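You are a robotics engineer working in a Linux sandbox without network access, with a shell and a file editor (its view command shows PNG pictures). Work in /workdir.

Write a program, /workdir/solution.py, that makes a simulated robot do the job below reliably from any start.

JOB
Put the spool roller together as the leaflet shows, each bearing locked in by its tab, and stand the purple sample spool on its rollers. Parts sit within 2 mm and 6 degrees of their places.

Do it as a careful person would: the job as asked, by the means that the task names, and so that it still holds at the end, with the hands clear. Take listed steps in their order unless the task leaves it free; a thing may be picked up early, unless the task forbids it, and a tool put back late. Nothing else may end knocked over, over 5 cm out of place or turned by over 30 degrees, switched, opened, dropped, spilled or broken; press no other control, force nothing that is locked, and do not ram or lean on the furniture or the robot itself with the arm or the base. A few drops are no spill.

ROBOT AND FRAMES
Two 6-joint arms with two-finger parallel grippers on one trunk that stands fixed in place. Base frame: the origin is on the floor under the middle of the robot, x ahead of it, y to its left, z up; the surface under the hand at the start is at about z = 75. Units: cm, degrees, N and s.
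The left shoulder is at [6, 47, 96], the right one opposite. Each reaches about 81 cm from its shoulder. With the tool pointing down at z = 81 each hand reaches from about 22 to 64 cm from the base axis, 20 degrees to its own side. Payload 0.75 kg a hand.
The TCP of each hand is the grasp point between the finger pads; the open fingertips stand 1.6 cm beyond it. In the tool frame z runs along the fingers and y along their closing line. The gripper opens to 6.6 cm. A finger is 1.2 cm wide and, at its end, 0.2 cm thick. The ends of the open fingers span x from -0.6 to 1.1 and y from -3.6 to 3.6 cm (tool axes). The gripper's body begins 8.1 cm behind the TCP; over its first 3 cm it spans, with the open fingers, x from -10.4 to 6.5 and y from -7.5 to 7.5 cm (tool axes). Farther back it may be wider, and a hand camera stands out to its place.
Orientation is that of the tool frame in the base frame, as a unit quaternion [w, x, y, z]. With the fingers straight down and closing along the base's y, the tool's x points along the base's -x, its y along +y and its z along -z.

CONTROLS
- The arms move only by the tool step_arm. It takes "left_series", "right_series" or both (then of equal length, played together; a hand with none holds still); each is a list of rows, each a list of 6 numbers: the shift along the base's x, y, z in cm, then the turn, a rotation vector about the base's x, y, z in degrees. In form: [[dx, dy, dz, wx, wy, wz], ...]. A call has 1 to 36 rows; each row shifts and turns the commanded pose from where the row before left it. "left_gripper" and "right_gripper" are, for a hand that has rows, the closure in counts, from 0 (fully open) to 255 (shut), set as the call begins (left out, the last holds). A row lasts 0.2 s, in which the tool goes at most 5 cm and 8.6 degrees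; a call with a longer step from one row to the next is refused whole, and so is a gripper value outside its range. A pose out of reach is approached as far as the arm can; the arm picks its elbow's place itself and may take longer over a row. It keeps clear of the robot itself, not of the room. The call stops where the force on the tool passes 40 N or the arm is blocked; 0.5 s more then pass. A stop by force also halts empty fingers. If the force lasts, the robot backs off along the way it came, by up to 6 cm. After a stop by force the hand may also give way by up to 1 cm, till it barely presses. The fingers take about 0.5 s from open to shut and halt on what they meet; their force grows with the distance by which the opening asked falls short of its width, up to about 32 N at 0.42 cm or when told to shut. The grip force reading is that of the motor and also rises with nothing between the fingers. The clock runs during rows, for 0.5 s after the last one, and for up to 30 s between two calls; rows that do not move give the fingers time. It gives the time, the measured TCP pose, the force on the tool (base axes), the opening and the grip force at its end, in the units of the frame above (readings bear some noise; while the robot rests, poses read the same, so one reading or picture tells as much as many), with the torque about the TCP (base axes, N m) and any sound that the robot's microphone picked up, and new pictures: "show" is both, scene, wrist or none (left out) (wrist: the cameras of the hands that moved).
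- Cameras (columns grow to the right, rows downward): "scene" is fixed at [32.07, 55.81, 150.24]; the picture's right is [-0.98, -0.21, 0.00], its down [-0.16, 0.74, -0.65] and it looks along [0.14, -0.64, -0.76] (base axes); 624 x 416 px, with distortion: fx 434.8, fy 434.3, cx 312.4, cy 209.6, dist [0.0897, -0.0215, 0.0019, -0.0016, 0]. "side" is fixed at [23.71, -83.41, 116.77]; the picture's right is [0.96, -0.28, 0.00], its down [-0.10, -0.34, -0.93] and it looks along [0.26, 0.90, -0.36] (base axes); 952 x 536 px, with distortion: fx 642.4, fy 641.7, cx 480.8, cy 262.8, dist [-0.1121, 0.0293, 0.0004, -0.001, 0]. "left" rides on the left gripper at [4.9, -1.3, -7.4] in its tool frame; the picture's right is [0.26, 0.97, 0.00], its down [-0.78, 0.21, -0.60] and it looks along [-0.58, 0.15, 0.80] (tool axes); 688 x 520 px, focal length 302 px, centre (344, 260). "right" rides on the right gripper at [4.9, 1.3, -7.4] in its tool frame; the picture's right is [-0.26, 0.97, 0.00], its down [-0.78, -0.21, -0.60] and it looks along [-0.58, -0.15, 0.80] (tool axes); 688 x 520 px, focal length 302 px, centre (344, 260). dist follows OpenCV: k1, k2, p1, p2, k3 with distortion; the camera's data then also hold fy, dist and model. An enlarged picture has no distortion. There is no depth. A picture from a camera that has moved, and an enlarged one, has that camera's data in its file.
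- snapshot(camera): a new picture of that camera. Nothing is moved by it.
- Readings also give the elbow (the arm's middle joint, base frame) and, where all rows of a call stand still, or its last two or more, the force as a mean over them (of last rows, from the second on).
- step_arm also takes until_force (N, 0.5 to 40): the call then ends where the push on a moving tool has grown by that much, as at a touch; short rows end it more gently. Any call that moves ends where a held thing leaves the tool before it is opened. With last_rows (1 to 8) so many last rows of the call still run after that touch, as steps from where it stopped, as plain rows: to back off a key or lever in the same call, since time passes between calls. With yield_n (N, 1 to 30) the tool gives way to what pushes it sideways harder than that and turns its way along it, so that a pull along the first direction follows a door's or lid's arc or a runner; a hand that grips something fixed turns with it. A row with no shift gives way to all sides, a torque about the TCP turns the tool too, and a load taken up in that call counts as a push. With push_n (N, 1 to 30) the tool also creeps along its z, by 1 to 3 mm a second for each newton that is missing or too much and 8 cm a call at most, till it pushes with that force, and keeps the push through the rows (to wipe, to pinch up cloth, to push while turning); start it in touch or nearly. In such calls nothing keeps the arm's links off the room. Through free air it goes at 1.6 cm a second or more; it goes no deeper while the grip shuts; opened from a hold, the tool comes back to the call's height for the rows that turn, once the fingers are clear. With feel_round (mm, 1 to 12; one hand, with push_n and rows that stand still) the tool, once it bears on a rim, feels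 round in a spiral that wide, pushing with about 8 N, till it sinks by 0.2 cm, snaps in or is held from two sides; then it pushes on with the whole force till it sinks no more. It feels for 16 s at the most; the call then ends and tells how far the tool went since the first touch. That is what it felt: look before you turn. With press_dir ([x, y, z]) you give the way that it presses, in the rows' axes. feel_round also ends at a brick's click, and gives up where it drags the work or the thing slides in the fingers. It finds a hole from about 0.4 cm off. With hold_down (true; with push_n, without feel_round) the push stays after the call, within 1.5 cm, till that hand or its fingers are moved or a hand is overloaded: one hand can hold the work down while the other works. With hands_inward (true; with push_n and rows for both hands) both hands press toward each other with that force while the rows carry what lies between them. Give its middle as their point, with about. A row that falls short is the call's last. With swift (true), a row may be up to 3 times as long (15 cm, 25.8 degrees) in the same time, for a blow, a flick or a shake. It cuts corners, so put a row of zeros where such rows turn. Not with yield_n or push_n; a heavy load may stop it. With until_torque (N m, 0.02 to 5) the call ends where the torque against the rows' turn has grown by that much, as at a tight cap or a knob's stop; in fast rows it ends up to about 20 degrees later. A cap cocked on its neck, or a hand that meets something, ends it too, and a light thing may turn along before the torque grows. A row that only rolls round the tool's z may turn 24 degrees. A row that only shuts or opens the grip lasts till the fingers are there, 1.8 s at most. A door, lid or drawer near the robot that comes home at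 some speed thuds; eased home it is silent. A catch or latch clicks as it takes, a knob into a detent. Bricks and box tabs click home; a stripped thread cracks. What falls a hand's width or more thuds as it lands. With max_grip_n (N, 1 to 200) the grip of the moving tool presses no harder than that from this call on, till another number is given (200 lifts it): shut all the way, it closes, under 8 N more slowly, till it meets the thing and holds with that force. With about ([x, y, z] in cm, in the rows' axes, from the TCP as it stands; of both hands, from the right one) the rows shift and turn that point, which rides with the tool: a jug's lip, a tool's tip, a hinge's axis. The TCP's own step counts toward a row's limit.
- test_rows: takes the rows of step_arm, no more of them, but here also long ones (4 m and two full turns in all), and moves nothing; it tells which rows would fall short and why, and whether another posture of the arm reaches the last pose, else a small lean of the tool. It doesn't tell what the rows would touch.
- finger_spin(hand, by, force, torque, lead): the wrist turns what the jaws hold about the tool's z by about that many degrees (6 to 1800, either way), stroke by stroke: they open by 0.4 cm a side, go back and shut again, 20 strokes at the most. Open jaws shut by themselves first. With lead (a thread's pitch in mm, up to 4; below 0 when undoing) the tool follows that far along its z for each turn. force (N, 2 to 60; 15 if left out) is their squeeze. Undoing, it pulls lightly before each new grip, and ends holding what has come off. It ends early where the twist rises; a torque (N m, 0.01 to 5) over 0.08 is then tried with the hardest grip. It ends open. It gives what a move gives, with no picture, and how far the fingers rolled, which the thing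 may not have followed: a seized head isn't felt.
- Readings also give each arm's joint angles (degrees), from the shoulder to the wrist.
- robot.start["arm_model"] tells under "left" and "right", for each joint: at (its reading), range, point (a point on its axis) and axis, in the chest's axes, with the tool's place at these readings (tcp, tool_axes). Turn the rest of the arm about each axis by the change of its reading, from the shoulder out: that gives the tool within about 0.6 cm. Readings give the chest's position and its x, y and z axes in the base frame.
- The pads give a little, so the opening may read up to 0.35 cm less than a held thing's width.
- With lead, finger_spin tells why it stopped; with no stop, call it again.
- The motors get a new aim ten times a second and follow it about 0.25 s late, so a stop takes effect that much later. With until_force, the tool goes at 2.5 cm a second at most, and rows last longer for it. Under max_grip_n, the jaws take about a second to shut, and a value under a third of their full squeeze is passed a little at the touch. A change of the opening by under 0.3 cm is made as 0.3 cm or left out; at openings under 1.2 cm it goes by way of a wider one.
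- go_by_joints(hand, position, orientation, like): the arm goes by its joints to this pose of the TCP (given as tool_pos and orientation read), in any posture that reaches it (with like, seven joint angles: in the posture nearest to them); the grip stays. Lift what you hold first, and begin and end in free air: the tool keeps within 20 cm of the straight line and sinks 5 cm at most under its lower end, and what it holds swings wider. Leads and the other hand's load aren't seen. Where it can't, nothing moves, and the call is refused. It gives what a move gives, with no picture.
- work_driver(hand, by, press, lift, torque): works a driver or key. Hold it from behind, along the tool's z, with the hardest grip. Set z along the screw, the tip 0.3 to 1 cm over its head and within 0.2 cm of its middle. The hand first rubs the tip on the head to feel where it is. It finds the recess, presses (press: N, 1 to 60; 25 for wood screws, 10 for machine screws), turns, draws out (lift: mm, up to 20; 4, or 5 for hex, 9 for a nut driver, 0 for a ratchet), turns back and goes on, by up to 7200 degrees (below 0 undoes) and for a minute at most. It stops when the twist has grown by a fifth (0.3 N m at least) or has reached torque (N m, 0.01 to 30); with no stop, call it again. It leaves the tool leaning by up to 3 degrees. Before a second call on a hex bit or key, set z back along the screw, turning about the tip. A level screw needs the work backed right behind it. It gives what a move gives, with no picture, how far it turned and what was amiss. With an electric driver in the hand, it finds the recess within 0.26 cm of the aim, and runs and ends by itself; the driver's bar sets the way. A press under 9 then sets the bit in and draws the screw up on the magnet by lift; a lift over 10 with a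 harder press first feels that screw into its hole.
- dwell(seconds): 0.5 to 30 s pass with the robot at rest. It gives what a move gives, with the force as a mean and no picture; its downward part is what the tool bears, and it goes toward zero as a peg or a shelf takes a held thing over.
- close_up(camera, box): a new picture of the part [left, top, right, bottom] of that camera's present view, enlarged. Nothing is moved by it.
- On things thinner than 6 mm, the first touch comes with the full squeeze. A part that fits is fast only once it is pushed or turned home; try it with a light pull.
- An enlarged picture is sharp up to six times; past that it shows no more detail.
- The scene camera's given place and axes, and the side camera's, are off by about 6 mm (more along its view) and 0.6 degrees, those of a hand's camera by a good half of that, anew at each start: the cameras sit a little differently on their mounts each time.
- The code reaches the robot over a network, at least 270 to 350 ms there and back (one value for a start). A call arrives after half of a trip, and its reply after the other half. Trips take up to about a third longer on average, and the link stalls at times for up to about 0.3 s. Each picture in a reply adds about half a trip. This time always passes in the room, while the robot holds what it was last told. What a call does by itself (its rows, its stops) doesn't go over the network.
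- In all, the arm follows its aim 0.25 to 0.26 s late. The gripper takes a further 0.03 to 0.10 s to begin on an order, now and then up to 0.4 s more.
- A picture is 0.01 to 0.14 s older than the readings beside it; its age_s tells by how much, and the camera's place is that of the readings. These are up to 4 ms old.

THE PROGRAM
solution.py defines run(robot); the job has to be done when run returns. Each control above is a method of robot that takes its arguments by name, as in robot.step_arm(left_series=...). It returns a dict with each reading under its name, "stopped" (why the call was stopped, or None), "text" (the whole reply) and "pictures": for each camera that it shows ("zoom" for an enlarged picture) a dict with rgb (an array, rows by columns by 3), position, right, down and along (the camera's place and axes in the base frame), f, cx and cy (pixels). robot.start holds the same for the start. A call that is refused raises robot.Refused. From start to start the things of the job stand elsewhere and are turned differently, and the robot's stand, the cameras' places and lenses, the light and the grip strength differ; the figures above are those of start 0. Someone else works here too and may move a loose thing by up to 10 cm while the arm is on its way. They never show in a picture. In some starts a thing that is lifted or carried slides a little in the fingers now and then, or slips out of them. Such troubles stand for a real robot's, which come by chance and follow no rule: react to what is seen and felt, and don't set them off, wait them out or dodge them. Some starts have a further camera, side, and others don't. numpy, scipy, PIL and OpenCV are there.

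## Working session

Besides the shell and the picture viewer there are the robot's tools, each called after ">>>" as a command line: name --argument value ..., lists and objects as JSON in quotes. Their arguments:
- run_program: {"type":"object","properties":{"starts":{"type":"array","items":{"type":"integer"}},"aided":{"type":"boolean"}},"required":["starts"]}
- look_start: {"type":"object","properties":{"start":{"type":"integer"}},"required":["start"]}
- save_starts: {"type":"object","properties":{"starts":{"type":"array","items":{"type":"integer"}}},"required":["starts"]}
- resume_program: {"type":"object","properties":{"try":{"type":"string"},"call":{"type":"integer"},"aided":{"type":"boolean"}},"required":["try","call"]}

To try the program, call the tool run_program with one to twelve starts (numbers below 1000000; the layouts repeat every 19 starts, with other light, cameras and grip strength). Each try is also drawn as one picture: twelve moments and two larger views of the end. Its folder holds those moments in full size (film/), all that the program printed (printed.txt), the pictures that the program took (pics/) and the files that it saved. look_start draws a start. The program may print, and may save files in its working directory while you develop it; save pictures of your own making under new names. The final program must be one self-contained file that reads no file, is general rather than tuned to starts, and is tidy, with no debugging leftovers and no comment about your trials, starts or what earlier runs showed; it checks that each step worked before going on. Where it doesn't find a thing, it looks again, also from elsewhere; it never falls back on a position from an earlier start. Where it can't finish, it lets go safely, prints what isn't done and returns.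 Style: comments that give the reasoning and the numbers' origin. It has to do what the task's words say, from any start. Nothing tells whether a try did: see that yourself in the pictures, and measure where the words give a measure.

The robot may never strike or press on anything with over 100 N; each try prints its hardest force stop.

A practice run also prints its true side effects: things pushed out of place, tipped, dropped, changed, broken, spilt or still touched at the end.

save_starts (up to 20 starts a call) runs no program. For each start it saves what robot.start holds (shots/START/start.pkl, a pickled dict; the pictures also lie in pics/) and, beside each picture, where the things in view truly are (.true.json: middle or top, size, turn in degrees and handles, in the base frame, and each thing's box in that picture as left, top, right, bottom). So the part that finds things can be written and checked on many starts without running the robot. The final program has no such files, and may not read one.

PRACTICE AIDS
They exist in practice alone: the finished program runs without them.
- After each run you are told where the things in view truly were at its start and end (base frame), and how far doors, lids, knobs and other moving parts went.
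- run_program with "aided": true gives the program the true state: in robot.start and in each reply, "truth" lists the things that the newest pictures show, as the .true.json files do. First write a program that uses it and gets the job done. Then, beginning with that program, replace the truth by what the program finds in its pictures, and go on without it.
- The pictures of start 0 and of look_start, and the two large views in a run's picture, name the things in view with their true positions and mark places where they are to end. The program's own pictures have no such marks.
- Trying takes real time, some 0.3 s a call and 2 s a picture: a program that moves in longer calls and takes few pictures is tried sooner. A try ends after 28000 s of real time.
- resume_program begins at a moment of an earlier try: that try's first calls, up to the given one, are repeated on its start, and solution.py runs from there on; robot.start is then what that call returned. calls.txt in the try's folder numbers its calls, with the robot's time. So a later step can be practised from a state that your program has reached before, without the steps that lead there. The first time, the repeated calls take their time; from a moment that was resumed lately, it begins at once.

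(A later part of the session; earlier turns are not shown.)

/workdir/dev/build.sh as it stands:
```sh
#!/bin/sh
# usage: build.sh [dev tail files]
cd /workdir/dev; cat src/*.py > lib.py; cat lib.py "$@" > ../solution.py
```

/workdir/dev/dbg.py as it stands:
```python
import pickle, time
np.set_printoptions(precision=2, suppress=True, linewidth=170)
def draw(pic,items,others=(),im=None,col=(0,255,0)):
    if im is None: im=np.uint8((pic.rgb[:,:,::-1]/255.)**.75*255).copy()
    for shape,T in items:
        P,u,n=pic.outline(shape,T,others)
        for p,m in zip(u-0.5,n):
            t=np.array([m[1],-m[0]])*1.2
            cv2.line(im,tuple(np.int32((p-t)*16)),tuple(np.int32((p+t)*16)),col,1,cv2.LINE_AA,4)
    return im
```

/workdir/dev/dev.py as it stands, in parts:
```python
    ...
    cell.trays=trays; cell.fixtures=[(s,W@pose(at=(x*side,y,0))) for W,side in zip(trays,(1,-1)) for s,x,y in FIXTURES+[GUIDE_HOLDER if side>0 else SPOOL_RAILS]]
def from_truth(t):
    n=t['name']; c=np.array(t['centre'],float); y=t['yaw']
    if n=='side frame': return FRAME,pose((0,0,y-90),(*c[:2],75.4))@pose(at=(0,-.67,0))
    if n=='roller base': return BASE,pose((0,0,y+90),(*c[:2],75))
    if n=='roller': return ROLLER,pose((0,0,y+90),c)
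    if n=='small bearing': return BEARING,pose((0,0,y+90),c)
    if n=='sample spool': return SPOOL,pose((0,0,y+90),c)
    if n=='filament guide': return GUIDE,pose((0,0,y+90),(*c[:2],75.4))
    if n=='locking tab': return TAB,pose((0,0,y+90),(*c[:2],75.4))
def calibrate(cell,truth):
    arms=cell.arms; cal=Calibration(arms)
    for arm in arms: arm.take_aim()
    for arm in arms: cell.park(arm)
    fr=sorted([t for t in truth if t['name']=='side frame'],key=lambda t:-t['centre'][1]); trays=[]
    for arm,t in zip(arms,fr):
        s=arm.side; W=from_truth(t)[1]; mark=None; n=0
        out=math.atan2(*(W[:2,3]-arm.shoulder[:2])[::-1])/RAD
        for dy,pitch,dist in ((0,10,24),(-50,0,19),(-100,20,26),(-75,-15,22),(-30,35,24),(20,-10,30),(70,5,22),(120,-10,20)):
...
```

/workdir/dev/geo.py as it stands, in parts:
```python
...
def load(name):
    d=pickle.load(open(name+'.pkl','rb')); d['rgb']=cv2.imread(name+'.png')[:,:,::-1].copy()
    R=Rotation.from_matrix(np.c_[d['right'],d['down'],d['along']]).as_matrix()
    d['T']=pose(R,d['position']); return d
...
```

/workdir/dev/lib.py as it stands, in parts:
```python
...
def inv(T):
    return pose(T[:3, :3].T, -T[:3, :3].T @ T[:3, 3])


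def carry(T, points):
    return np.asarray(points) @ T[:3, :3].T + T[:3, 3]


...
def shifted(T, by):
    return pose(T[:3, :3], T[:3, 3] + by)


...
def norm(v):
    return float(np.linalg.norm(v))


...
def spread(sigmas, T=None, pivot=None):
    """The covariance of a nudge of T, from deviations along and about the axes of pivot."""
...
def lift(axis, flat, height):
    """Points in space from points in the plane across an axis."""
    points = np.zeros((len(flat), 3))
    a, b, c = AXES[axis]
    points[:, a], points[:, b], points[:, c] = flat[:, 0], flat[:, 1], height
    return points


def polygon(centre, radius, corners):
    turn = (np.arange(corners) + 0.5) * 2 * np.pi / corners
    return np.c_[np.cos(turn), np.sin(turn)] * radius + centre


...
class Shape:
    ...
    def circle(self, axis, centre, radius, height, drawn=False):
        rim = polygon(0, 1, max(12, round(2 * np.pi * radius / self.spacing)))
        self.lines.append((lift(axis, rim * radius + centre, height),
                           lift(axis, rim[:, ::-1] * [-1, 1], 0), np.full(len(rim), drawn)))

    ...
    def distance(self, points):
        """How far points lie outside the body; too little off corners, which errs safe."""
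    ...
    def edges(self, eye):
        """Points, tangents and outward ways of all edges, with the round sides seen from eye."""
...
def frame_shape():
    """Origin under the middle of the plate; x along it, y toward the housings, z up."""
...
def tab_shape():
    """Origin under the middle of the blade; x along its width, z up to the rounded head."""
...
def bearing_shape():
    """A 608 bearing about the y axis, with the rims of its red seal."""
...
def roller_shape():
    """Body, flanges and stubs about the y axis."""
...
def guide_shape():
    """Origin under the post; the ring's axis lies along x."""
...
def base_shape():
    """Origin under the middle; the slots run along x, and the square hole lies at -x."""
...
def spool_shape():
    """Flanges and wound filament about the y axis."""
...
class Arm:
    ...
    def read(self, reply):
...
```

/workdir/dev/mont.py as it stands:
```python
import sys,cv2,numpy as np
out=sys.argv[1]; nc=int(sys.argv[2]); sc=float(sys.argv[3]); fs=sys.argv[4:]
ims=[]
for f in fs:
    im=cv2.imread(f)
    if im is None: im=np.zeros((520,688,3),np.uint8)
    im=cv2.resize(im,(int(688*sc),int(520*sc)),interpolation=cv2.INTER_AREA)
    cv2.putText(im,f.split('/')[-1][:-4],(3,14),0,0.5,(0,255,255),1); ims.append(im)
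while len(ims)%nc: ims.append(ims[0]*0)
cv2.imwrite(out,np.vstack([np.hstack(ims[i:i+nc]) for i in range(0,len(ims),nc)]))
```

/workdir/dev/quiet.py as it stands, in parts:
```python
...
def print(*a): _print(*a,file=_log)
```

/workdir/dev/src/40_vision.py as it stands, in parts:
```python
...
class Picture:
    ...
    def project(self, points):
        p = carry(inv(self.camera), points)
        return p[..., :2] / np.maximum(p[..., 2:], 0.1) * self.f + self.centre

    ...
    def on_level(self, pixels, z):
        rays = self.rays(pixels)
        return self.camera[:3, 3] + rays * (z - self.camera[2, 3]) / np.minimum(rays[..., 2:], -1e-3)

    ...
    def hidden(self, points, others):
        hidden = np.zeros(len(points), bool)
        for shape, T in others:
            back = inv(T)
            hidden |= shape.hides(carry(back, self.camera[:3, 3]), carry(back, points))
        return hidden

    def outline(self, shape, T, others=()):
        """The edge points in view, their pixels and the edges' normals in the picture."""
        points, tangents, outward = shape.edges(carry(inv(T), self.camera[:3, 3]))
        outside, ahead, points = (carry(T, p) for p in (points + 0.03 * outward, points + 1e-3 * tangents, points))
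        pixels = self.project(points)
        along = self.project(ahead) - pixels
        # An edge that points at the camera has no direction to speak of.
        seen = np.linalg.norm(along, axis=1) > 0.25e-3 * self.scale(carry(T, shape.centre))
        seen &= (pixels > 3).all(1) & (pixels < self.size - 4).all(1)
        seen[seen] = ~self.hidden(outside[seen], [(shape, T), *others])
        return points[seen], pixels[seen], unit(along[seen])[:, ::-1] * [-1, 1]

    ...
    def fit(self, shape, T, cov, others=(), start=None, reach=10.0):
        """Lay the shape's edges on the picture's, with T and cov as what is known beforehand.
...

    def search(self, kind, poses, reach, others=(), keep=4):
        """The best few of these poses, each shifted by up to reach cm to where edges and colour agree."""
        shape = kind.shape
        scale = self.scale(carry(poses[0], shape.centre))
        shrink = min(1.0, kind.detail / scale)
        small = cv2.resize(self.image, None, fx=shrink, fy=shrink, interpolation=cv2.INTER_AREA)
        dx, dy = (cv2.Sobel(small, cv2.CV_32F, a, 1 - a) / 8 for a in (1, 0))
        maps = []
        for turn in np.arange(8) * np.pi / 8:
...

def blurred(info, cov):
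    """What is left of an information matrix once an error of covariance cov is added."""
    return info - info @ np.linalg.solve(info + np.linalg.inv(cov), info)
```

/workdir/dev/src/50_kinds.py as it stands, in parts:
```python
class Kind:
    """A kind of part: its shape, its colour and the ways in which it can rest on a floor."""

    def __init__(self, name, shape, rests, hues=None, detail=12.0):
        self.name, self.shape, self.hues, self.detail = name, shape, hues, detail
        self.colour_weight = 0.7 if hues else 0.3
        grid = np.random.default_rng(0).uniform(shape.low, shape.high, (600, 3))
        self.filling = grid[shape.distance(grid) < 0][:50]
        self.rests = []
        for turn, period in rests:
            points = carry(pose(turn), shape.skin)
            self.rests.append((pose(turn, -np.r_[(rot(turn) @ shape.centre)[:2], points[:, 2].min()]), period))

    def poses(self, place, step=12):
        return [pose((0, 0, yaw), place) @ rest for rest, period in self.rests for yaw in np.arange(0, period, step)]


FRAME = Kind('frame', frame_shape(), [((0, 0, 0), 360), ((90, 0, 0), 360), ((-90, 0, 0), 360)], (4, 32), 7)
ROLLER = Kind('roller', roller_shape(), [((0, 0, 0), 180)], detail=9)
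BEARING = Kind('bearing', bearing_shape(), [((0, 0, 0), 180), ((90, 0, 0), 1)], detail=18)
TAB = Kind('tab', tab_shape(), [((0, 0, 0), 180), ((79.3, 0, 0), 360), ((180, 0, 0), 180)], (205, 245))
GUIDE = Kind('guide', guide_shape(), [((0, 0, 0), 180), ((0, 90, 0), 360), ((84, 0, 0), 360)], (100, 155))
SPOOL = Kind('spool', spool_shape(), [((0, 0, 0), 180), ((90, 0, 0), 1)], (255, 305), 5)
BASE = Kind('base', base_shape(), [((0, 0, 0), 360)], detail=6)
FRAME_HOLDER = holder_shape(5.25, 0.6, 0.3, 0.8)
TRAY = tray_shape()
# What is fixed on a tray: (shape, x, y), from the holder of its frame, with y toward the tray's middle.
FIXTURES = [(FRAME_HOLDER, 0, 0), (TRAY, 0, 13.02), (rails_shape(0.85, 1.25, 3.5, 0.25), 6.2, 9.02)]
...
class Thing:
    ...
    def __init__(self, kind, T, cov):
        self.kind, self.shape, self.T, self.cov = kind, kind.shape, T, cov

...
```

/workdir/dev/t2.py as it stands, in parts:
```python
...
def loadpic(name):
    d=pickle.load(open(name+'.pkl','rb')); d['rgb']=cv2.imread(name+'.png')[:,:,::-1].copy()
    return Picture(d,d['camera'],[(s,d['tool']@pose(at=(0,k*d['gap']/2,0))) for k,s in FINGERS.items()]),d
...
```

```bash
cd /workdir/runs/015_start9; cut -c1-150 log.txt | sed 's/sd \[.*\]//; s/np.float64//g' | grep -v "^look" | awk 'NR<12 || /peck|final|down|^F|seated|CHECK|^at|clear/' | cut -c1-120; python3 ../../dev/mont.py m.png 4 0.5 $(ls p0*hand.jpg | sed -n '1p;2p;4p;9p;10p;11p;13p;15p;19p;20p;22p;27p')
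```

```text
seek tab search [-0.12  0.49  0.    0.    0.    0.  ] fit [-0.03 -0.13 -0.04 -1.06 -0.03 -0.81] 0.86 p001_seek
clear 0.5999999999999955 0.09999999999999554 room 23.700086757285888
at [-0.03 -0.01 -0.06 -0.04  0.03  0.07] shut [-0.01  0.02 -0.01  0.08  0.03  0.07] gap 1.08 33.1
hand [ 0.12  0.   -0.07  0.08  2.97  1.18] 0.81 p003_hand
hand [ 0.01  0.08 -0.02 -1.17 -0.06 -1.88] 0.72 p004_hand
hand [-0.03 -0.01  0.02  0.25 -0.31  0.11] 0.81 p006_hand
peck (0, 0) [ 0.02 -0.07  2.53] [-0.01 -0.    2.13] [-0.07  0.02  1.67] IN [-0.5  1.5  1.5]
peck (0, 0.08) [-0.08  0.04  2.47] [-0.06  0.02  2.13] [-0.09 -0.01  1.87] rim [ 0.6 -0.9  2.2]
hand [ 0.03 -0.02 -0.03  0.28  0.27 -0.09] 0.76 p008_hand
peck (0, -0.08) [ 0.12 -0.08  2.57] [ 0.14 -0.14  2.23] [ 0.15 -0.21  2.23] rim [ 1.1 -0.6 10. ]
peck (0.08, 0) [ 0.03 -0.03  2.52] [0.06 0.04 2.1 ] [0.08 0.01 2.09] rim [-2.4  2.5  6.9]
peck (-0.08, 0) [-0.18  0.02  2.43] [-0.13 -0.04  2.18] [-0.1  -0.06  2.13] rim [ 1.4 -0.6 10.7]
peck (0, 0.16) [-0.26  0.31  2.26] [-0.06  0.14  2.  ] [-0.12  0.24  1.59] IN [-1.3  2.2  0.1]
peck (0, -0.16) [ 0.04 -0.1   2.47] [ 0.01 -0.24  2.21] [ 0.03 -0.34  2.23] rim [ 1.  -0.8 10.6]
peck (0.16, 0) [0.08 0.07 2.35] [0.16 0.03 2.14] [ 0.18 -0.02  2.06] rim [ 0.5 -1.2 10.3]
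peck (-0.16, 0) [-0.3   0.15  2.39] [-0.17  0.01  2.21] [-0.16 -0.06  2.2 ] rim [-1.8  2.2  8.3]
peck (0.1, 0.1) [-0.03  0.19  2.42] [-0.01  0.13  2.09] [0.03 0.05 1.83] IN [-0.8 -0.9  1.6]
peck (0, 0.25) [-0.06  0.18  2.54] [-0.02  0.23  2.09] [-0.04  0.27  1.74] IN [-1.2  0.6  1.1]
peck (0.25, 0) [ 0.25 -0.12  2.52] [ 0.21 -0.05  2.21] [ 0.25 -0.11  2.21] rim [-0.6  0.5 10.2]
final [ 0.07 -0.03  2.11]
final [ 0.15 -0.11  2.23]
final [ 0.11 -0.15  2.22]
final [-0.02 -0.06  2.06]
final [ 0.05 -0.06  2.21]
final [ 0.09 -0.11  2.22]
seated [ 0.17 -0.16  2.13 -0.4  -0.49  0.24]
CHECKPOINT tableft call 466
clear -0.08817803159495963 -0.08817803159495963 room 12.399588747146336
at [ 0.04 -0.02  0.    0.01  0.08  0.06] shut [ 0.05 -0.02 -0.01  0.01 -0.12  0.36] gap 2.07 33.4
peck (0, 0) [0.11 0.15 2.22] [-0.01  0.03  2.16] [-0.03  0.06  1.56] IN [0.1 1.1 1.6]
peck (0, 0.08) [0.03 0.17 2.33] [-0.01  0.15  2.14] [-0.04  0.12  1.62] IN [1.8 0.8 2.4]
peck (0, -0.08) [-0.   -0.04  2.42] [-0.12 -0.2   2.18] [-0.15 -0.28  2.21] rim [ 0.8 -0.6  9.6]
peck (0.08, 0) [0.16 0.04 2.28] [ 0.09 -0.04  2.17] [ 0.01 -0.19  2.19] rim [-0.2 -1.3 11. ]
peck (-0.08, 0) [ 0.04 -0.09  2.38] [-0.1  -0.19  2.18] [-0.12 -0.27  2.18] rim [ 0.8 -0.2  9.9]
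peck (0, 0.16) [0.14 0.28 2.21] [-0.03  0.17  2.15] [-0.    0.19  1.69] IN [ 0.1 -0.1  1.7]
peck (0, -0.16) [-0.01 -0.14  2.38] [-0.11 -0.3   2.2 ] [-0.14 -0.36  2.18] rim [-0.7 -0.5  8.9]
peck (0.16, 0) [ 0.16 -0.03  2.46] [0.15 0.01 2.21] [ 0.14 -0.05  2.21] rim [-1.9 -3.2  8.8]
peck (-0.16, 0) [-0.1   0.06  2.12] [-0.05  0.17  1.68] [-0.16  0.03  1.66] IN [-0.1  0.7  5. ]
peck (0.1, 0.1) [ 0.01 -0.    2.49] [-0.07 -0.06  2.19] [-0.09 -0.13  2.19] rim [ 0.7  1.2 11.5]
peck (0, 0.25) [-0.03  0.38  2.35] [-0.05  0.32  2.2 ] [-0.05  0.21  1.64] IN [ 0.2 -1.3  2. ]
peck (0.25, 0) [ 0.21 -0.02  2.46] [ 0.22 -0.04  2.2 ] [ 0.1  -0.2   2.21] rim [-0.2 -1.   7.8]
final [-0.07 -0.22  2.2 ]
final [-0.19 -0.03  2.11]
final [-0.15 -0.18  2.19]
final [-0.11 -0.17  2.2 ]
final [-0.13 -0.1   2.18]
final [-0.15 -0.13  2.21]
seated [-0.13 -0.12  2.2  -0.62  0.49  0.04]
CHECKPOINT tabright call 578
clear 0.5498926315789429 0.09999999999999465 room 19.681425630911903
at [-0.01 -0.02 -0.01  0.02 -0.05 -0.19] shut [ 0.03 -0.07  0.   -0.29 -0.05 -0.19] gap 0.97 33.7
CHECKPOINT guidehover call 592
clear -0.03309758047915501
peck (0, 0) [ 0.15 -0.15  1.32] [ 0.1  -0.11  0.98] [ 0.09 -0.1   0.97] rim [-1.   1.8 10.6]
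peck (0, 0.08) [-0.01  0.17  1.14] [ 0.05 -0.01  1.  ] [ 0.08 -0.07  0.6 ] rim [-2.1  4.3  1.6]
peck (0, -0.08) [0.1  0.07 1.21] [ 0.21 -0.25  1.06] [ 0.21 -0.26  1.06] rim [-2.9  5.4  8. ]
peck (0.08, 0) [0.08 0.04 1.02] [ 0.11 -0.11  0.84] [ 0.08 -0.1   0.41] IN [-0.7 -0.7  1.6]
peck (-0.08, 0) [-0.01  0.08  1.07] [ 0.02 -0.    0.75] [ 0.08 -0.15  0.52] IN [-0.8  3.2  2.3]
peck (0, 0.16) [ 0.13 -0.08  1.38] [ 0.05 -0.04  1.03] [ 0.05 -0.06  0.5 ] IN [-0.5 -1.1  1.5]
peck (0, -0.16) [ 0.04 -0.19  1.15] [ 0.08 -0.31  1.08] [ 0.16 -0.46  1.09] rim [-1.3  1.  10.5]
peck (0.16, 0) [ 0.12 -0.01  1.05] [ 0.06 -0.06  0.89] [ 0.09 -0.04  0.32] IN [-2.3  2.1  0.7]
peck (-0.16, 0) [-0.06 -0.11  1.21] [ 0.01 -0.03  0.93] [ 0.02 -0.01  0.31] IN [-0.3  1.8  2. ]
peck (0.1, 0.1) [0.14 0.28 1.1 ] [0.24 0.03 1.09] [0.26 0.03 1.09] rim [-1.4  3.2 12.2]
peck (0, 0.25) [-0.07  0.31  1.11] [-0.01 -0.02  0.94] [ 0.04 -0.02  0.53] IN [ 0.3 -2.3  1.9]
peck (0.25, 0) [ 0.23 -0.14  1.16] [ 0.23 -0.09  1.1 ] [ 0.3  -0.29  1.1 ] rim [-2.5  5.   9.6]
final [ 0.07 -0.22  1.09]
final [ 0.12 -0.28  1.08]
final [ 0.08 -0.25  1.09]
final [ 0.12 -0.31  1.09]
final [ 0.2  -0.46  1.11]
final [ 0.08 -0.31  1.09]
seated [ 0.09 -0.31  1.13 -0.91 -0.31 -0.04]
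CHECKPOINT guide call 690
```

View /workdir/runs/015_start9/m.png

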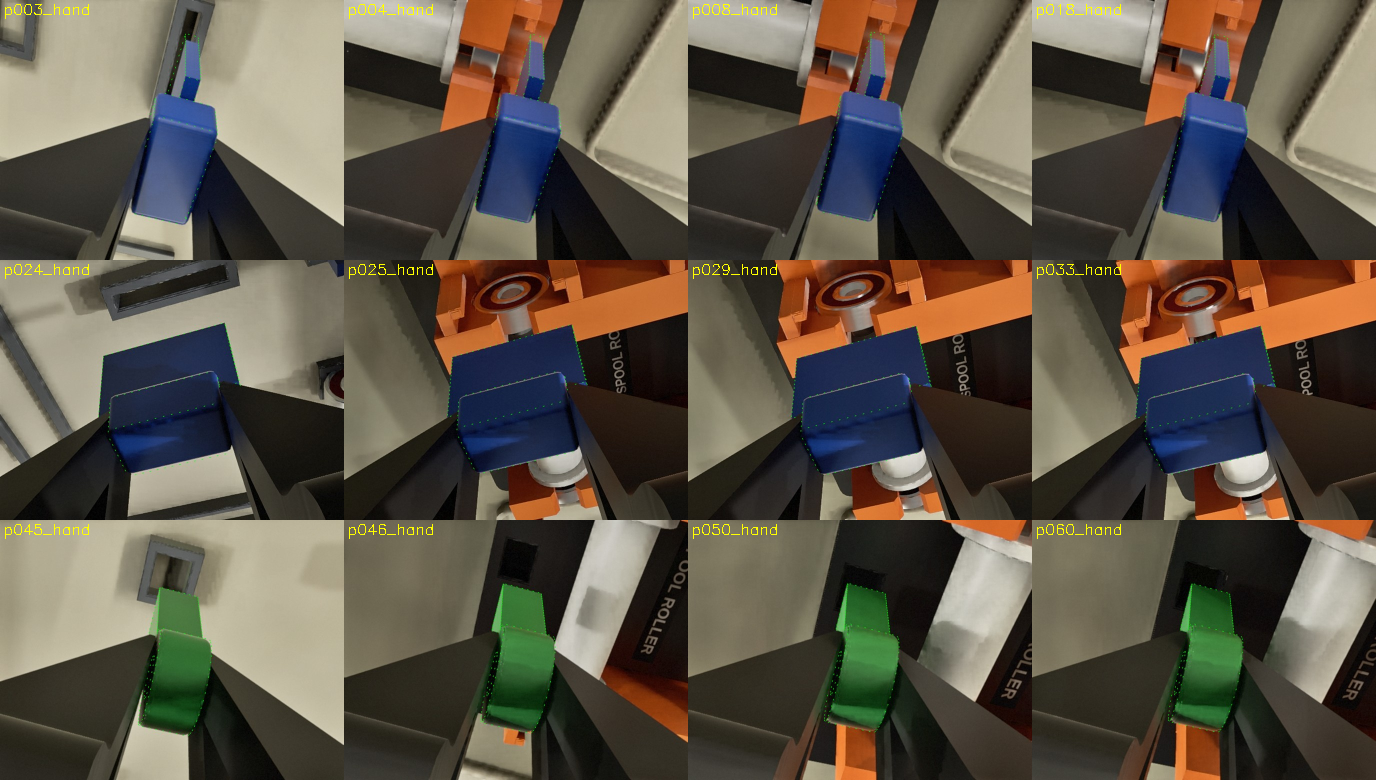

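```bash
cd /workdir/dev
cat t2.py | head -20; sed -n 36,55p e5.py; cd ../runs/008_start20; python3 ../../dev/mont.py /tmp/m.png 4 0.55 right_first.png right_scan[0-3].png left_first.png left_scan[01].png
```

```text
exec(open('lib.py').read()); exec(open('dbg.py').read())
import glob
def loadpic(name):
    d=pickle.load(open(name+'.pkl','rb')); d['rgb']=cv2.imread(name+'.png')[:,:,::-1].copy()
    return Picture(d,d['camera'],[(s,d['tool']@pose(at=(0,k*d['gap']/2,0))) for k,s in FINGERS.items()]),d
def pair(gap):
    s=Shape(0.15)
    for side in (-1,1):
        tip = [(0.85, 0, 1.6), (-0.145, 0, 1.6), (-0.145, 0.155, 1.6), (0.85, 0.155, 1.6)]
        middle = [(1.64, 0.4, -2.5), (-1.65, 0.4, -2.5), (-1.65, 2.0, -2.5), (1.64, 2.0, -2.5)]
        tip,middle=((np.array(c)+[0,gap/2,0])*[1,side,1] for c in (tip,middle))
        s.loft(tip,middle,edges=False)
        for i in range(4): s.line(tip[i-1],tip[i],True); s.line(tip[i],tip[i]+(middle[i]-tip[i])*.7,True)
    return s.done()
if __name__=='__main__':
  ims=[]; D=[]
  for r in sorted(glob.glob('../runs/00[78]_*')):
    log,errs,marks,views,drawn=pickle.load(open(r+'/log.pkl','rb'))
    for k,h in enumerate(('left','right')):
        M=nudge(drawn[k],errs[k][12:]); s=f'{r[-7:]} {h:5} {errs[k][12:]}'; row=[]
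            print(arm.name,dy,k,'share',round(share,2),'pred err',e,'mis',round(mis[-1],1),'cpu',round(time.process_time()-t0,2))
            if n==2:
                for gap in (6.6,3.0,0):
                    arm.grip(gap); p=arm.picture(carry(arm.tool,(0.3,0,0.6)),max(2.4,gap/2*.75+1)); save(f'{arm.name}_fing{gap}',p,arm)
                arm.grip(6.6)
        print(mis,arm.errors,W[:3,3],t['centre']); marks[arm.name]=W
        k=0
        for dy in (-3,12,24):
            for dx in (0,) if dy>0 else (0,10):
                target=W[:3,3]+[dx,s*dy,0]
                best=None
                for yaw in np.array([0,-30,-60,-90])*s:
                    for pitch in (-15,-5,5,15,25,35):
                        T=view_pose(arm,target,yaw,pitch,30)
                        if best is None and arm.room(T)>2: best=T
                if best is None: continue
                go(arm,best); log.append((arm.name,arm.aim.copy(),arm.q.copy(),arm.sag.copy()))
                save(f'{arm.name}_scan{k}',arm.picture(target,11),arm); k+=1
        if s<0: save('right_full',arm.picture(),arm)
        go(arm,pose(DOWN,(30,40*arm.side,104)))
```

View /tmp/m.png

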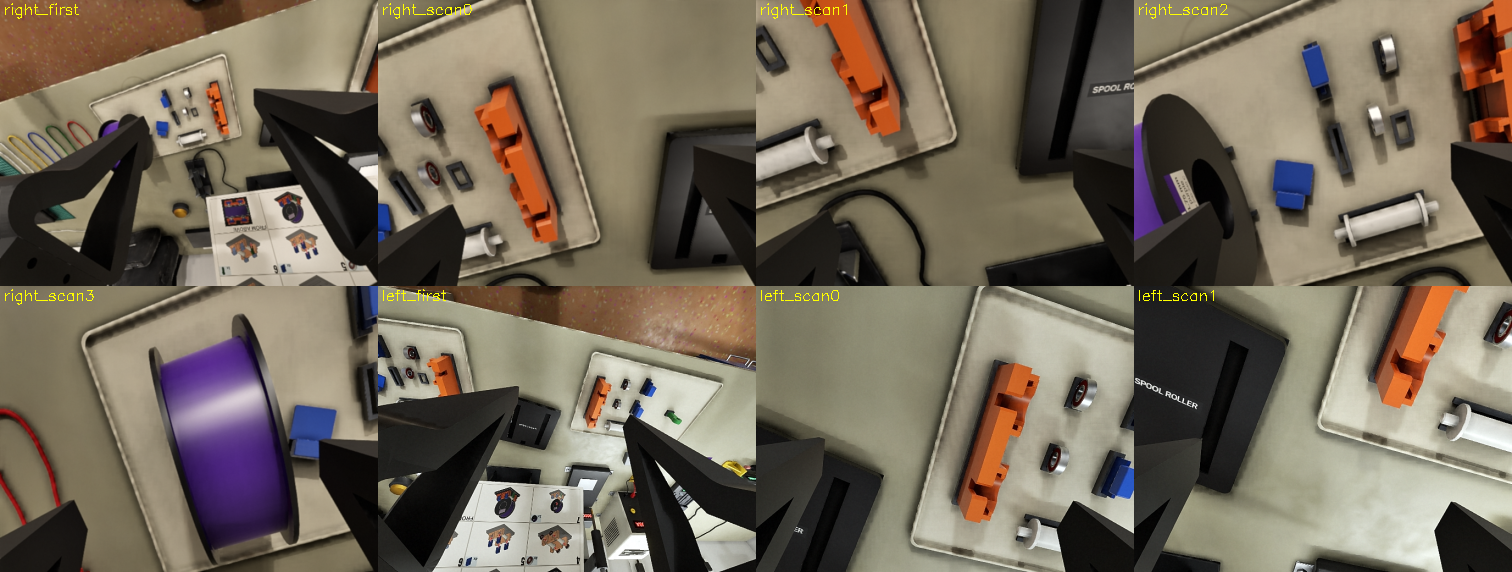

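```bash
cd /workdir/dev; python3 - <<'EOF'
p='/workdir/dev/src/40_vision.py'; s=open(p).read()
a=s.index('    def search'); b=s.index('def blurred')
s=s[:a]+'''    @functools.lru_cache(8)
    def maps(self, kind, shrink):
        """How well the picture shows an edge in each of eight directions, and the kind's colour."""
        small = cv2.resize(self.image, None, fx=shrink, fy=shrink, interpolation=cv2.INTER_AREA)
        dx, dy = (cv2.Sobel(small, cv2.CV_32F, a, 1 - a) / 8 for a in (1, 0))
        maps = []
        for turn in np.arange(8) * np.pi / 8:
            across = np.linalg.norm(dx * math.cos(turn) + dy * math.sin(turn), axis=2)
            along = np.linalg.norm(dx * math.sin(turn) - dy * math.cos(turn), axis=2)
            edge = np.clip((across - 1.2 * along) / 0.35, 0, 1)
            maps.append(cv2.blur(cv2.dilate(edge, np.ones((3, 3))), (3, 3)) - 0.5 * cv2.blur(edge, (15, 15)))
        maps.append(cv2.resize(self.colour(kind), small.shape[1::-1], interpolation=cv2.INTER_AREA))
        return np.array(maps, np.float32)

    @functools.lru_cache(8)
    def colour(self, kind):
        """Where the picture has the colour of this kind of part, from 0 to 1."""
        smooth = cv2.blur(self.rgb, (3, 3))
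        hue, saturation, value = cv2.split(cv2.cvtColor(smooth, cv2.COLOR_RGB2HSV_FULL).astype(np.float32))
        if kind.colour == 'black':
            return np.float32(value < 0.55 * np.percentile(value, 85))
        if kind.colour == 'white':
            # The bench and the trays are yellowish, whatever the camera's colour cast.
            blue, bright = (smooth[..., 2] + 12.0) / (smooth[..., 1] + 12.0), value > 0.5 * np.percentile(value, 85)
            return np.float32(np.clip((blue - np.median(blue[bright])) / 0.05, 0, 1) * bright * (saturation < 90))
        low, high = kind.colour
        return np.float32(((hue * 360 / 256 - low) % 360 < high - low) & (saturation > 110) & (value > 20))

    def spots(self, kind, T, others=()):
        """The pixels at which a part at T must show its colour."""
        points = carry(T, kind.spots)
        pixels = self.project(points[~self.hidden(points, [(kind.shape, T), *others])])
        return pixels[((pixels > 0) & (pixels < self.size - 1)).all(1)]

    def coloured(self, kind, T, others=()):
        x, y = self.spots(kind, T, others).astype(int).T
        return self.colour(kind)[y, x].mean() if len(x) > 2 else 0.0

    def search(self, kind, poses, reach, others=()):
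        """These poses with scores, each shifted by up to reach cm to where edges and colour agree."""
        shape = kind.shape
        scale = self.scale(carry(poses[0], shape.centre))
        shrink = min(1.0, 1.25 ** round(math.log(kind.detail / scale, 1.25)))
        maps = self.maps(kind, shrink)
        r = math.ceil(reach * scale * shrink)
        limit = np.array(maps.shape[:0:-1]) - 1
        windows = np.lib.stride_tricks.sliding_window_view(np.pad(maps, ((0, 0), (r, r), (r, r))),
                                                           (2 * r + 1, 2 * r + 1), axis=(1, 2))
        found = []
        for T in poses:
            _, pixels, normals = self.outline(shape, T, others, 250)
            spots = self.spots(kind, T, others)
            if len(pixels) < 25:
                continue
            ways = np.round(np.arctan2(normals[:, 1], normals[:, 0]) / (np.pi / 8)).astype(int) % 8
            (x, y), (u, v) = (np.clip(p * shrink, 0, limit).astype(int).T for p in (pixels, spots))
            score = windows[ways, y, x].sum(0) / (len(x) + 8) + 0.5 * windows[8, v, u].sum(0) / (len(u) + 1)
            shift = (np.array(np.unravel_index(score.argmax(), score.shape)[::-1]) - r) / shrink
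            middle = carry(T, shape.centre)
            found.append((score.max(), shifted(T, self.on_level(self.project(middle) + shift, middle[2]) - middle)))
        return sorted(found, key=lambda f: -f[0])

    def candidates(self, kind, floor, wanted):
        """Likely places of such a part on the floor: where its colour gathers. wanted sifts them."""
        height = floor + kind.height / 2
        scale = self.scale(self.on_level(self.centre, height))
        amount = cv2.GaussianBlur(self.colour(kind), (0, 0), min(25.0, 0.25 * kind.shape.radius * scale))
        places = []
        for _ in range(40):
            y, x = np.unravel_index(amount.argmax(), amount.shape)
            if amount[y, x] < kind.least_colour:
                break
            place = self.on_level(np.array([x, y]), height)
            cv2.circle(amount, (int(x), int(y)), max(3, int(0.9 * kind.shape.radius * self.scale(place))), 0, -1)
            if wanted(place):
                places.append(np.r_[place[:2], floor])
        return places

    def match(self, kind, poses, reach, cov, others):
        """The best fit from these poses: (quality, pose, information), quality from 0 to 1."""
        best = (0.0, poses[0], np.zeros((6, 6)))
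        for _, T in self.search(kind, poses, reach, self.fingers)[:4]:
            width = np.clip(0.3 * self.scale(carry(T, kind.shape.centre)), 4, 14)
            T, info, share = self.fit(kind.shape, T, cov, others, reach=width)
            best = max(best, (share, T, info), key=lambda fit: fit[0])
        return best


'''+s[b:]
s=s.replace('''    def outline(self, shape, T, others=()):''','''    def outline(self, shape, T, others=(), most=2000):''')
s=s.replace('''        points, tangents, outward = shape.edges(carry(inv(T), self.camera[:3, 3]))
''','''        points, tangents, outward = (a[::1 + len(a) // most] for a in shape.edges(carry(inv(T), self.camera[:3, 3])))
''')
open(p,'w').write(s)
p='/workdir/dev/src/50_kinds.py'; s=open(p).read()
a=s.index('    def __init__(self, name'); b=s.index('        self.rests = []')
s=s[:a]+'''    def __init__(self, name, shape, rests, colour, detail, spots=None, least_colour=0.3):
        self.name, self.shape, self.colour, self.detail = name, shape, colour, detail
        self.least_colour, self.height = least_colour, shape.high[2] - shape.low[2]
        if spots is None:
            grid = np.random.default_rng(0).uniform(shape.low - 0.2, shape.high + 0.2, (4000, 3))
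            spots = grid[np.abs(shape.distance(grid) - 0.05) < 0.04][:100]
        self.spots = spots
'''+s[b:]
a=s.index("FRAME = Kind"); b=s.index("FRAME_HOLDER =")
s=s[:a]+'''FRAME = Kind('frame', frame_shape(), [((0, 0, 0), 360), ((90, 0, 0), 360), ((-90, 0, 0), 360)], (4, 32), 7)
ROLLER = Kind('roller', roller_shape(), [((0, 0, 0), 180)], 'white', 9)
BEARING = Kind('bearing', bearing_shape(), [((0, 0, 0), 180), ((90, 0, 0), 1)], (-25, 12), 18,
               np.vstack([lift('y', polygon(0, 0.76, 16), y) for y in (-0.36, 0.36)]), 0.05)
TAB = Kind('tab', tab_shape(), [((0, 0, 0), 180), ((79.3, 0, 0), 360), ((180, 0, 0), 180)], (205, 245), 12)
GUIDE = Kind('guide', guide_shape(), [((0, 0, 0), 180), ((0, 90, 0), 360), ((84, 0, 0), 360)], (100, 155), 12)
SPOOL = Kind('spool', spool_shape(), [((0, 0, 0), 180), ((90, 0, 0), 1)], (255, 305), 5,
             np.vstack([lift('y', polygon(0, 5.75, 24), y) for y in (-1.4, 0, 1.4)]))
BASE = Kind('base', base_shape(), [((0, 0, 0), 360)], 'black', 6)
'''+s[b:]
open(p,'w').write(s)
EOF
./build.sh
cat > t9.py <<'EOF'
exec(open('t2.py').read().split("def pair")[0])
import sys
exec("def from_truth"+open('dev.py').read().split("def from_truth")[1].split("def calibrate")[0])
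TR=pickle.load(open('truth.pkl','rb'))
kind={k.name:k for k in (FRAME,ROLLER,BEARING,TAB,GUIDE,SPOOL,BASE)}[sys.argv[1]]
tp=[];fp=[];miss=[];ims=[];cpu=0;n=0
for r in sorted(glob.glob('../runs/00[78]_*')):
    lay=int(r.split('start')[1])%19; log,errs,marks,views,drawn=pickle.load(open(r+'/log.pkl','rb'))
    tr=[(from_truth(t),t) for t in TR[lay] if from_truth(t)]; frs=sorted([x[0][1] for x in tr if x[0][0] is FRAME],key=lambda T:-T[1,3]); seen=set()
    mine=[np.array(t['centre']) for (k,T),t in tr if k is kind]
    for k,h in enumerate(('left','right')):
        D=marks[h]@inv(frs[k]); cs=carry(D,np.array(mine)); side=1-2*k
        for f in sorted(glob.glob(f'{r}/{h}_scan*.png')):
            pic,d=loadpic(f[:-4]); t0=time.process_time(); n+=1
            floor=75.0 if kind is BASE else 75.4
            for place in pic.candidates(kind,floor,lambda p: not pic.hidden(p[None],pic.fingers)[0]):
                q,T,info=pic.match(kind,kind.poses(place),.6*kind.shape.radius+.4,spread([.3,.3,.25,6,6,6]),pic.fingers)
                c=carry(T,kind.shape.centre); e=np.linalg.norm(cs-c,axis=1); col=pic.coloured(kind,T,pic.fingers)
                vis=len(pic.outline(kind.shape,T,pic.fingers)[0])/max(1,(~pic.hidden(carry(T,kind.shape.points+.03*kind.shape.outward),[(kind.shape,T)])).sum())
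                rec=(round(q,2),round(float(col),2),round(vis,2),round(e.min(),2),r[-2:],f[-15:-4])
                if e.min()<.7: tp.append(rec); (q>.65 and seen.add(e.argmin()))
                else: fp.append(rec)
                if (e.min()>=.7 and q>.6) or (e.min()<.7 and q<.65):
                    im=draw(pic,[(kind.shape,T)],pic.fingers); u=pic.project(c); w=int(kind.shape.radius*pic.scale(c)*1.5); im=cv2.resize(cv2.getRectSubPix(im,(2*w,2*w),tuple(map(float,u))),(200,200)); cv2.putText(im,'%.2f %.2f %.1f %.1f'%rec[:4],(2,14),0,.5,(0,255,255)); ims.append(im)
            cpu+=time.process_time()-t0
    miss+=[(r[-2:],list(mine[i])) for i in range(len(mine)) if i not in seen]
P=lambda a:np.percentile(a,[0,5,25,50,75,95,100]) if len(a) else 0
print(kind.name,'cpu/pic %.1f'%(cpu/n),'TP',len(tp),'share',P([t[0] for t in tp]),'col',P([t[1] for t in tp]))
print('  FP',len(fp),[tuple(map(float,t[:4])) for t in sorted(fp,reverse=True)[:8]]); print('  missed',[(m[0],[float(v) for v in m[1]]) for m in miss])
ims=ims[:32]+[np.zeros((200,200,3),np.uint8)]*(-len(ims[:32])%8)
if ims: cv2.imwrite(f'/tmp/det_{kind.name}.png',np.vstack([np.hstack(ims[i:i+8]) for i in range(0,len(ims),8)]))
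EOF
export OMP_NUM_THREADS=1 OPENBLAS_NUM_THREADS=1; (for k in bearing tab guide; do python3 t9.py $k; done > /tmp/a.txt 2>&1 &  for k in roller spool; do python3 t9.py $k; done > /tmp/b.txt 2>&1; wait); cat /tmp/a.txt /tmp/b.txt
```

```text
bearing cpu/pic 0.7 TP 146 share [0.57 0.77 0.81 0.85 0.88 0.92 0.97] col [0.   0.19 0.44 0.56 0.69 0.81 0.94]
  FP 904 [(1.0, 1.0, 0.53, 28.25), (1.0, 1.0, 0.53, 28.25), (1.0, 1.0, 0.53, 28.24), (1.0, 1.0, 0.5, 24.78), (1.0, 1.0, 0.5, 24.77), (1.0, 1.0, 0.18, 30.47), (1.0, 1.0, 0.15, 30.09), (1.0, 1.0, 0.12, 33.78)]
  missed [('22', [31.0, -22.9, 76.5]), ('23', [49.7, -33.0, 76.5])]
tab cpu/pic 0.3 TP 185 share [0.64 0.77 0.86 0.94 0.97 1.   1.  ] col [0.12 0.27 0.45 0.54 0.62 0.81 1.  ]
  FP 9 [(0.91, 0.7, 0.81, 1.17), (0.74, 0.62, 1.6, 1.62), (0.74, 0.37, 1.06, 1.77), (0.73, 0.66, 1.28, 0.77), (0.72, 0.52, 1.27, 1.73), (0.68, 0.62, 1.19, 0.81), (0.63, 0.23, 1.22, 2.62), (0.61, 0.47, 1.08, 2.16)]
  missed []
guide cpu/pic 0.1 TP 26 share [0.86 0.87 0.91 0.94 0.96 0.99 1.  ] col [0.23 0.23 0.26 0.33 0.39 0.63 0.64]
  FP 1 [(0.8, 0.22, 0.39, 14.82)]
  missed []
roller cpu/pic 0.8 TP 110 share [0.63 0.81 0.91 0.93 0.94 0.97 0.98] col [0.43 0.52 0.61 0.66 0.72 0.78 0.81]
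  FP 962 [(1.0, 1.0, 0.25, 41.2), (1.0, 1.0, 0.09, 40.18), (0.92, 0.94, 0.38, 40.56), (0.8, 0.13, 0.23, 28.87), (0.76, 0.63, 0.63, 5.69), (0.75, 0.64, 0.43, 39.84), (0.74, 0.67, 0.19, 17.32), (0.73, 0.37, 0.26, 37.7)]
  missed []
spool cpu/pic 0.0 TP 15 share [0.93 0.94 0.95 0.96 0.97 0.98 0.99] col [0.55 0.57 0.6  0.64 0.66 0.71 0.73]
  FP 22 [(0.73, 0.36, 0.15, 6.55), (0.71, 0.5, 0.16, 6.98), (0.69, 0.33, 0.11, 9.0), (0.69, 0.29, 0.09, 8.7), (0.68, 0.82, 0.69, 1.5), (0.68, 0.29, 0.09, 8.88), (0.67, 0.9, 0.08, 8.84), (0.67, 0.62, 0.85, 1.57)]
  missed []
```

```bash
cd /workdir/dev; python3 - <<'EOF'
p='/workdir/dev/src/40_vision.py'; s=open(p).read()
s=s.replace('''        pixels = self.project(points[~self.hidden(points, [(kind.shape, T), *others])])
''','''        pixels = self.project(points[~self.hidden(points, [*others] + [(kind.shape, T)] * kind.painted)])
''')
open(p,'w').write(s)
p='/workdir/dev/src/50_kinds.py'; s=open(p).read()
s=s.replace('''        if spots is None:
            grid = np.random.default_rng(0).uniform(shape.low - 0.2, shape.high + 0.2, (4000, 3))
            spots = grid[np.abs(shape.distance(grid) - 0.05) < 0.04][:100]
        self.spots = spots
''','''        # The colour shows at spots on the surface or, if the part is all of that colour, throughout.
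        self.painted = spots is not None
        grid = np.random.default_rng(0).uniform(shape.low, shape.high, (1000, 3))
        self.spots = spots if self.painted else grid[shape.distance(grid) < -0.05][:60]
''')
open(p,'w').write(s)
EOF
./build.sh; sed -i 's/lambda p: not pic.hidden(p\[None\],pic.fingers)\[0\]/lambda p: not pic.hidden(p[None],pic.fingers)[0] and -11<p[0]-marks[h][0,3]<(25 if kind is BASE else 14) and np.linalg.norm(p[:2]-marks[h][:2,3]-[0,10*side])<30/' t9.py
sed -i 's/if (e.min()>=.7 and q>.6)/if (e.min()>=.7 and q>.66 and vis>.4)/; s/else: fp.append(rec)/elif vis>.4: fp.append(rec)/' t9.py
export OMP_NUM_THREADS=1 OPENBLAS_NUM_THREADS=1; (for k in bearing tab guide; do python3 t9.py $k; done > /tmp/a.txt 2>&1 &  for k in roller spool base; do python3 t9.py $k; done > /tmp/b.txt 2>&1; wait); cat /tmp/a.txt /tmp/b.txt | cut -c1-330; python3 -c "
import cv2,numpy as np
cv2.imwrite('/tmp/m.png',np.vstack([cv2.imread('/tmp/det_%s.png'%k)[:n] for k,n in (('bearing',400),('tab',200),('roller',200),('base',200))]))"
```

```text
bearing cpu/pic 0.7 TP 146 share [0.57 0.77 0.81 0.85 0.88 0.92 0.97] col [0.   0.19 0.44 0.56 0.69 0.81 0.94]
  FP 849 [(1.0, 1.0, 0.53, 28.25), (1.0, 1.0, 0.53, 28.25), (1.0, 1.0, 0.53, 28.24), (1.0, 1.0, 0.5, 24.78), (1.0, 1.0, 0.5, 24.77), (1.0, 0.81, 0.45, 31.88), (1.0, 0.67, 0.42, 8.06), (1.0, 0.62, 0.48, 7.74)]
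  missed [('22', [31.0, -22.9, 76.5]), ('23', [49.7, -33.0, 76.5])]
tab cpu/pic 0.3 TP 183 share [0.68 0.77 0.88 0.93 0.97 1.   1.  ] col [0.35 0.64 0.89 0.95 1.   1.   1.  ]
  FP 11 [(0.93, 0.82, 0.81, 1.17), (0.85, 0.74, 0.87, 0.79), (0.78, 0.89, 1.18, 0.73), (0.73, 0.88, 1.28, 0.76), (0.71, 0.55, 1.27, 1.71), (0.69, 0.75, 0.49, 0.79), (0.67, 0.83, 1.22, 1.96), (0.63, 0.58, 1.55, 2.14)]
  missed []
guide cpu/pic 0.1 TP 26 share [0.84 0.87 0.91 0.94 0.96 0.99 1.  ] col [0.8  0.81 0.88 0.95 0.98 1.   1.  ]
  FP 0 []
  missed []
roller cpu/pic 0.7 TP 118 share [0.52 0.72 0.91 0.93 0.94 0.96 0.99] col [0.76 0.84 0.95 0.98 1.   1.   1.  ]
  FP 849 [(0.77, 0.6, 1.22, 16.66), (0.75, 0.7, 0.66, 17.99), (0.7, 0.78, 0.52, 3.97), (0.69, 0.51, 0.98, 16.8), (0.67, 0.77, 0.75, 0.99), (0.67, 0.33, 0.51, 22.18), (0.65, 0.58, 0.61, 13.3), (0.62, 0.98, 0.57, 6.35)]
  missed []
spool cpu/pic 0.1 TP 15 share [0.93 0.94 0.95 0.96 0.97 0.98 0.99] col [0.55 0.57 0.6  0.64 0.66 0.71 0.73]
  FP 12 [(0.68, 0.82, 0.69, 1.5), (0.67, 0.62, 0.85, 1.57), (0.63, 0.83, 0.69, 0.91), (0.61, 0.61, 0.87, 0.8), (0.59, 0.61, 0.86, 0.8), (0.57, 0.71, 0.78, 1.28), (0.57, 0.55, 0.86, 1.09), (0.55, 0.55, 0.86, 1.02)]
  missed []
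base cpu/pic 0.6 TP 53 share [0.65 0.8  0.87 0.95 0.98 1.   1.  ] col [0.93 0.97 1.   1.   1.   1.   1.  ]
  FP 413 [(0.97, 1.0, 0.65, 1.0), (0.97, 1.0, 0.65, 0.98), (0.97, 1.0, 0.55, 1.24), (0.95, 1.0, 0.59, 1.31), (0.95, 1.0, 0.52, 0.77), (0.95, 0.95, 0.55, 1.46), (0.91, 0.96, 0.55, 0.9), (0.89, 0.97, 0.43, 1.47)]
  missed [('30', [55.5, 5.1, 75.7])]
```

View /tmp/m.png

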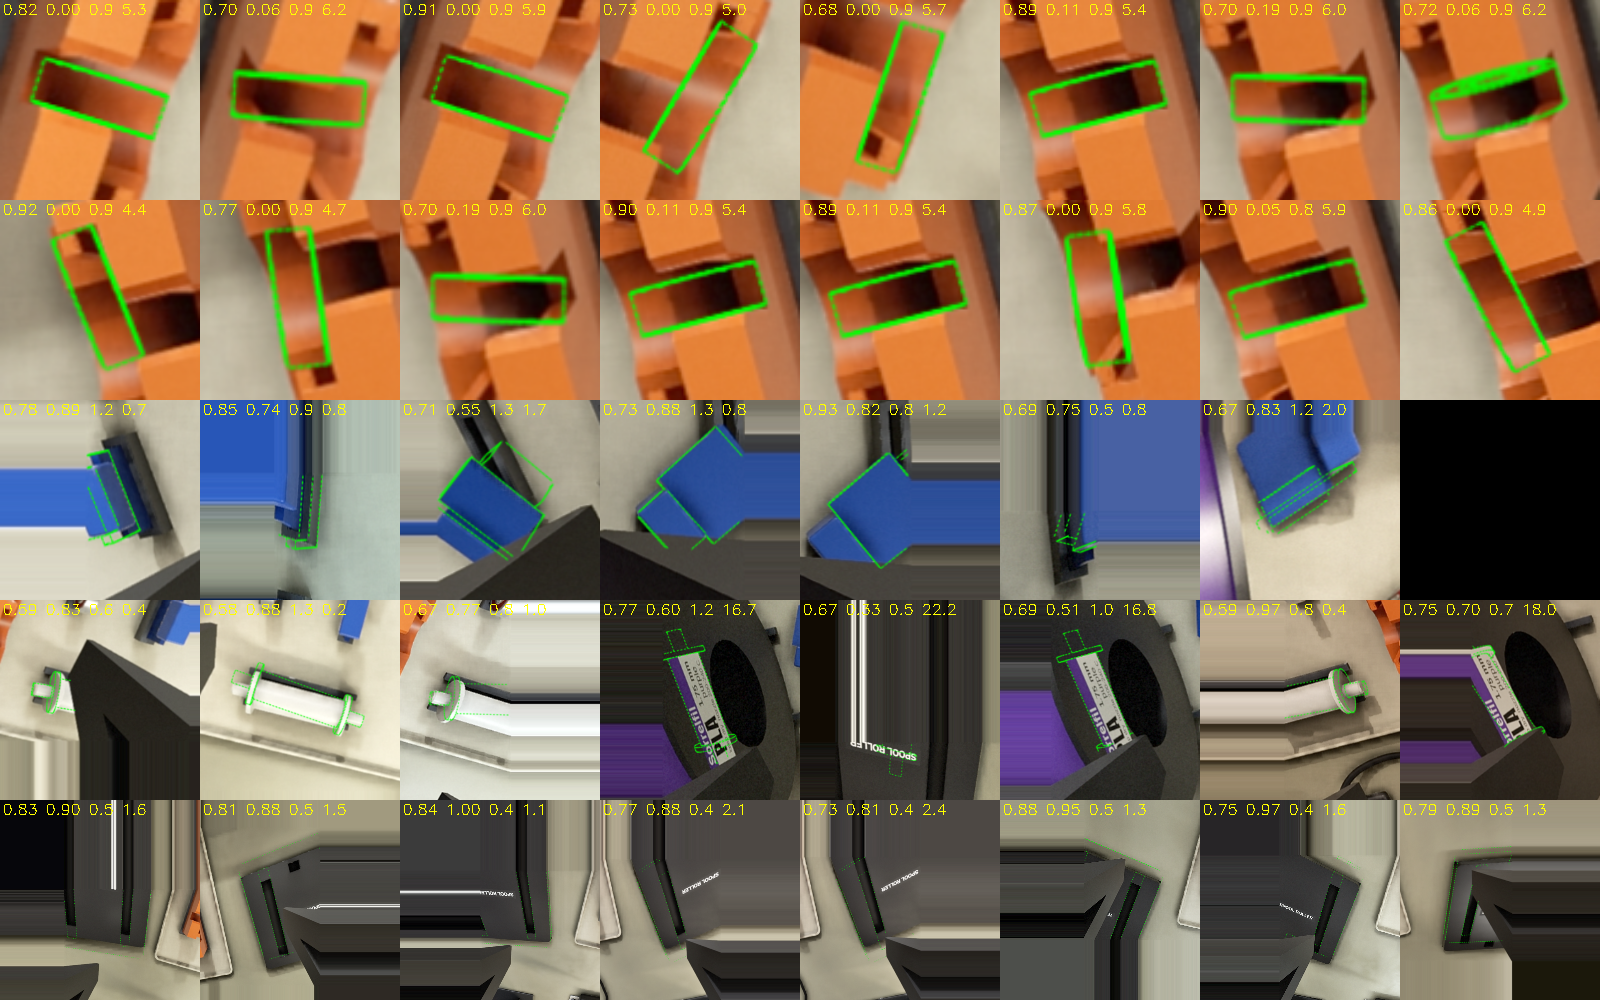

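```bash
cd /workdir/runs/009_start9; python3 ../../dev/mont.py /tmp/m.png 2 1.1 p002_look.jpg p014_look.jpg; ls pics | head -5; sed -n 1,40p ../../dev/m_rest.py | grep -n -i base | head
```

```text
000_left.json
000_left.png
000_right.json
000_right.png
000_scene.json
31:def base(p,counts=None):
```

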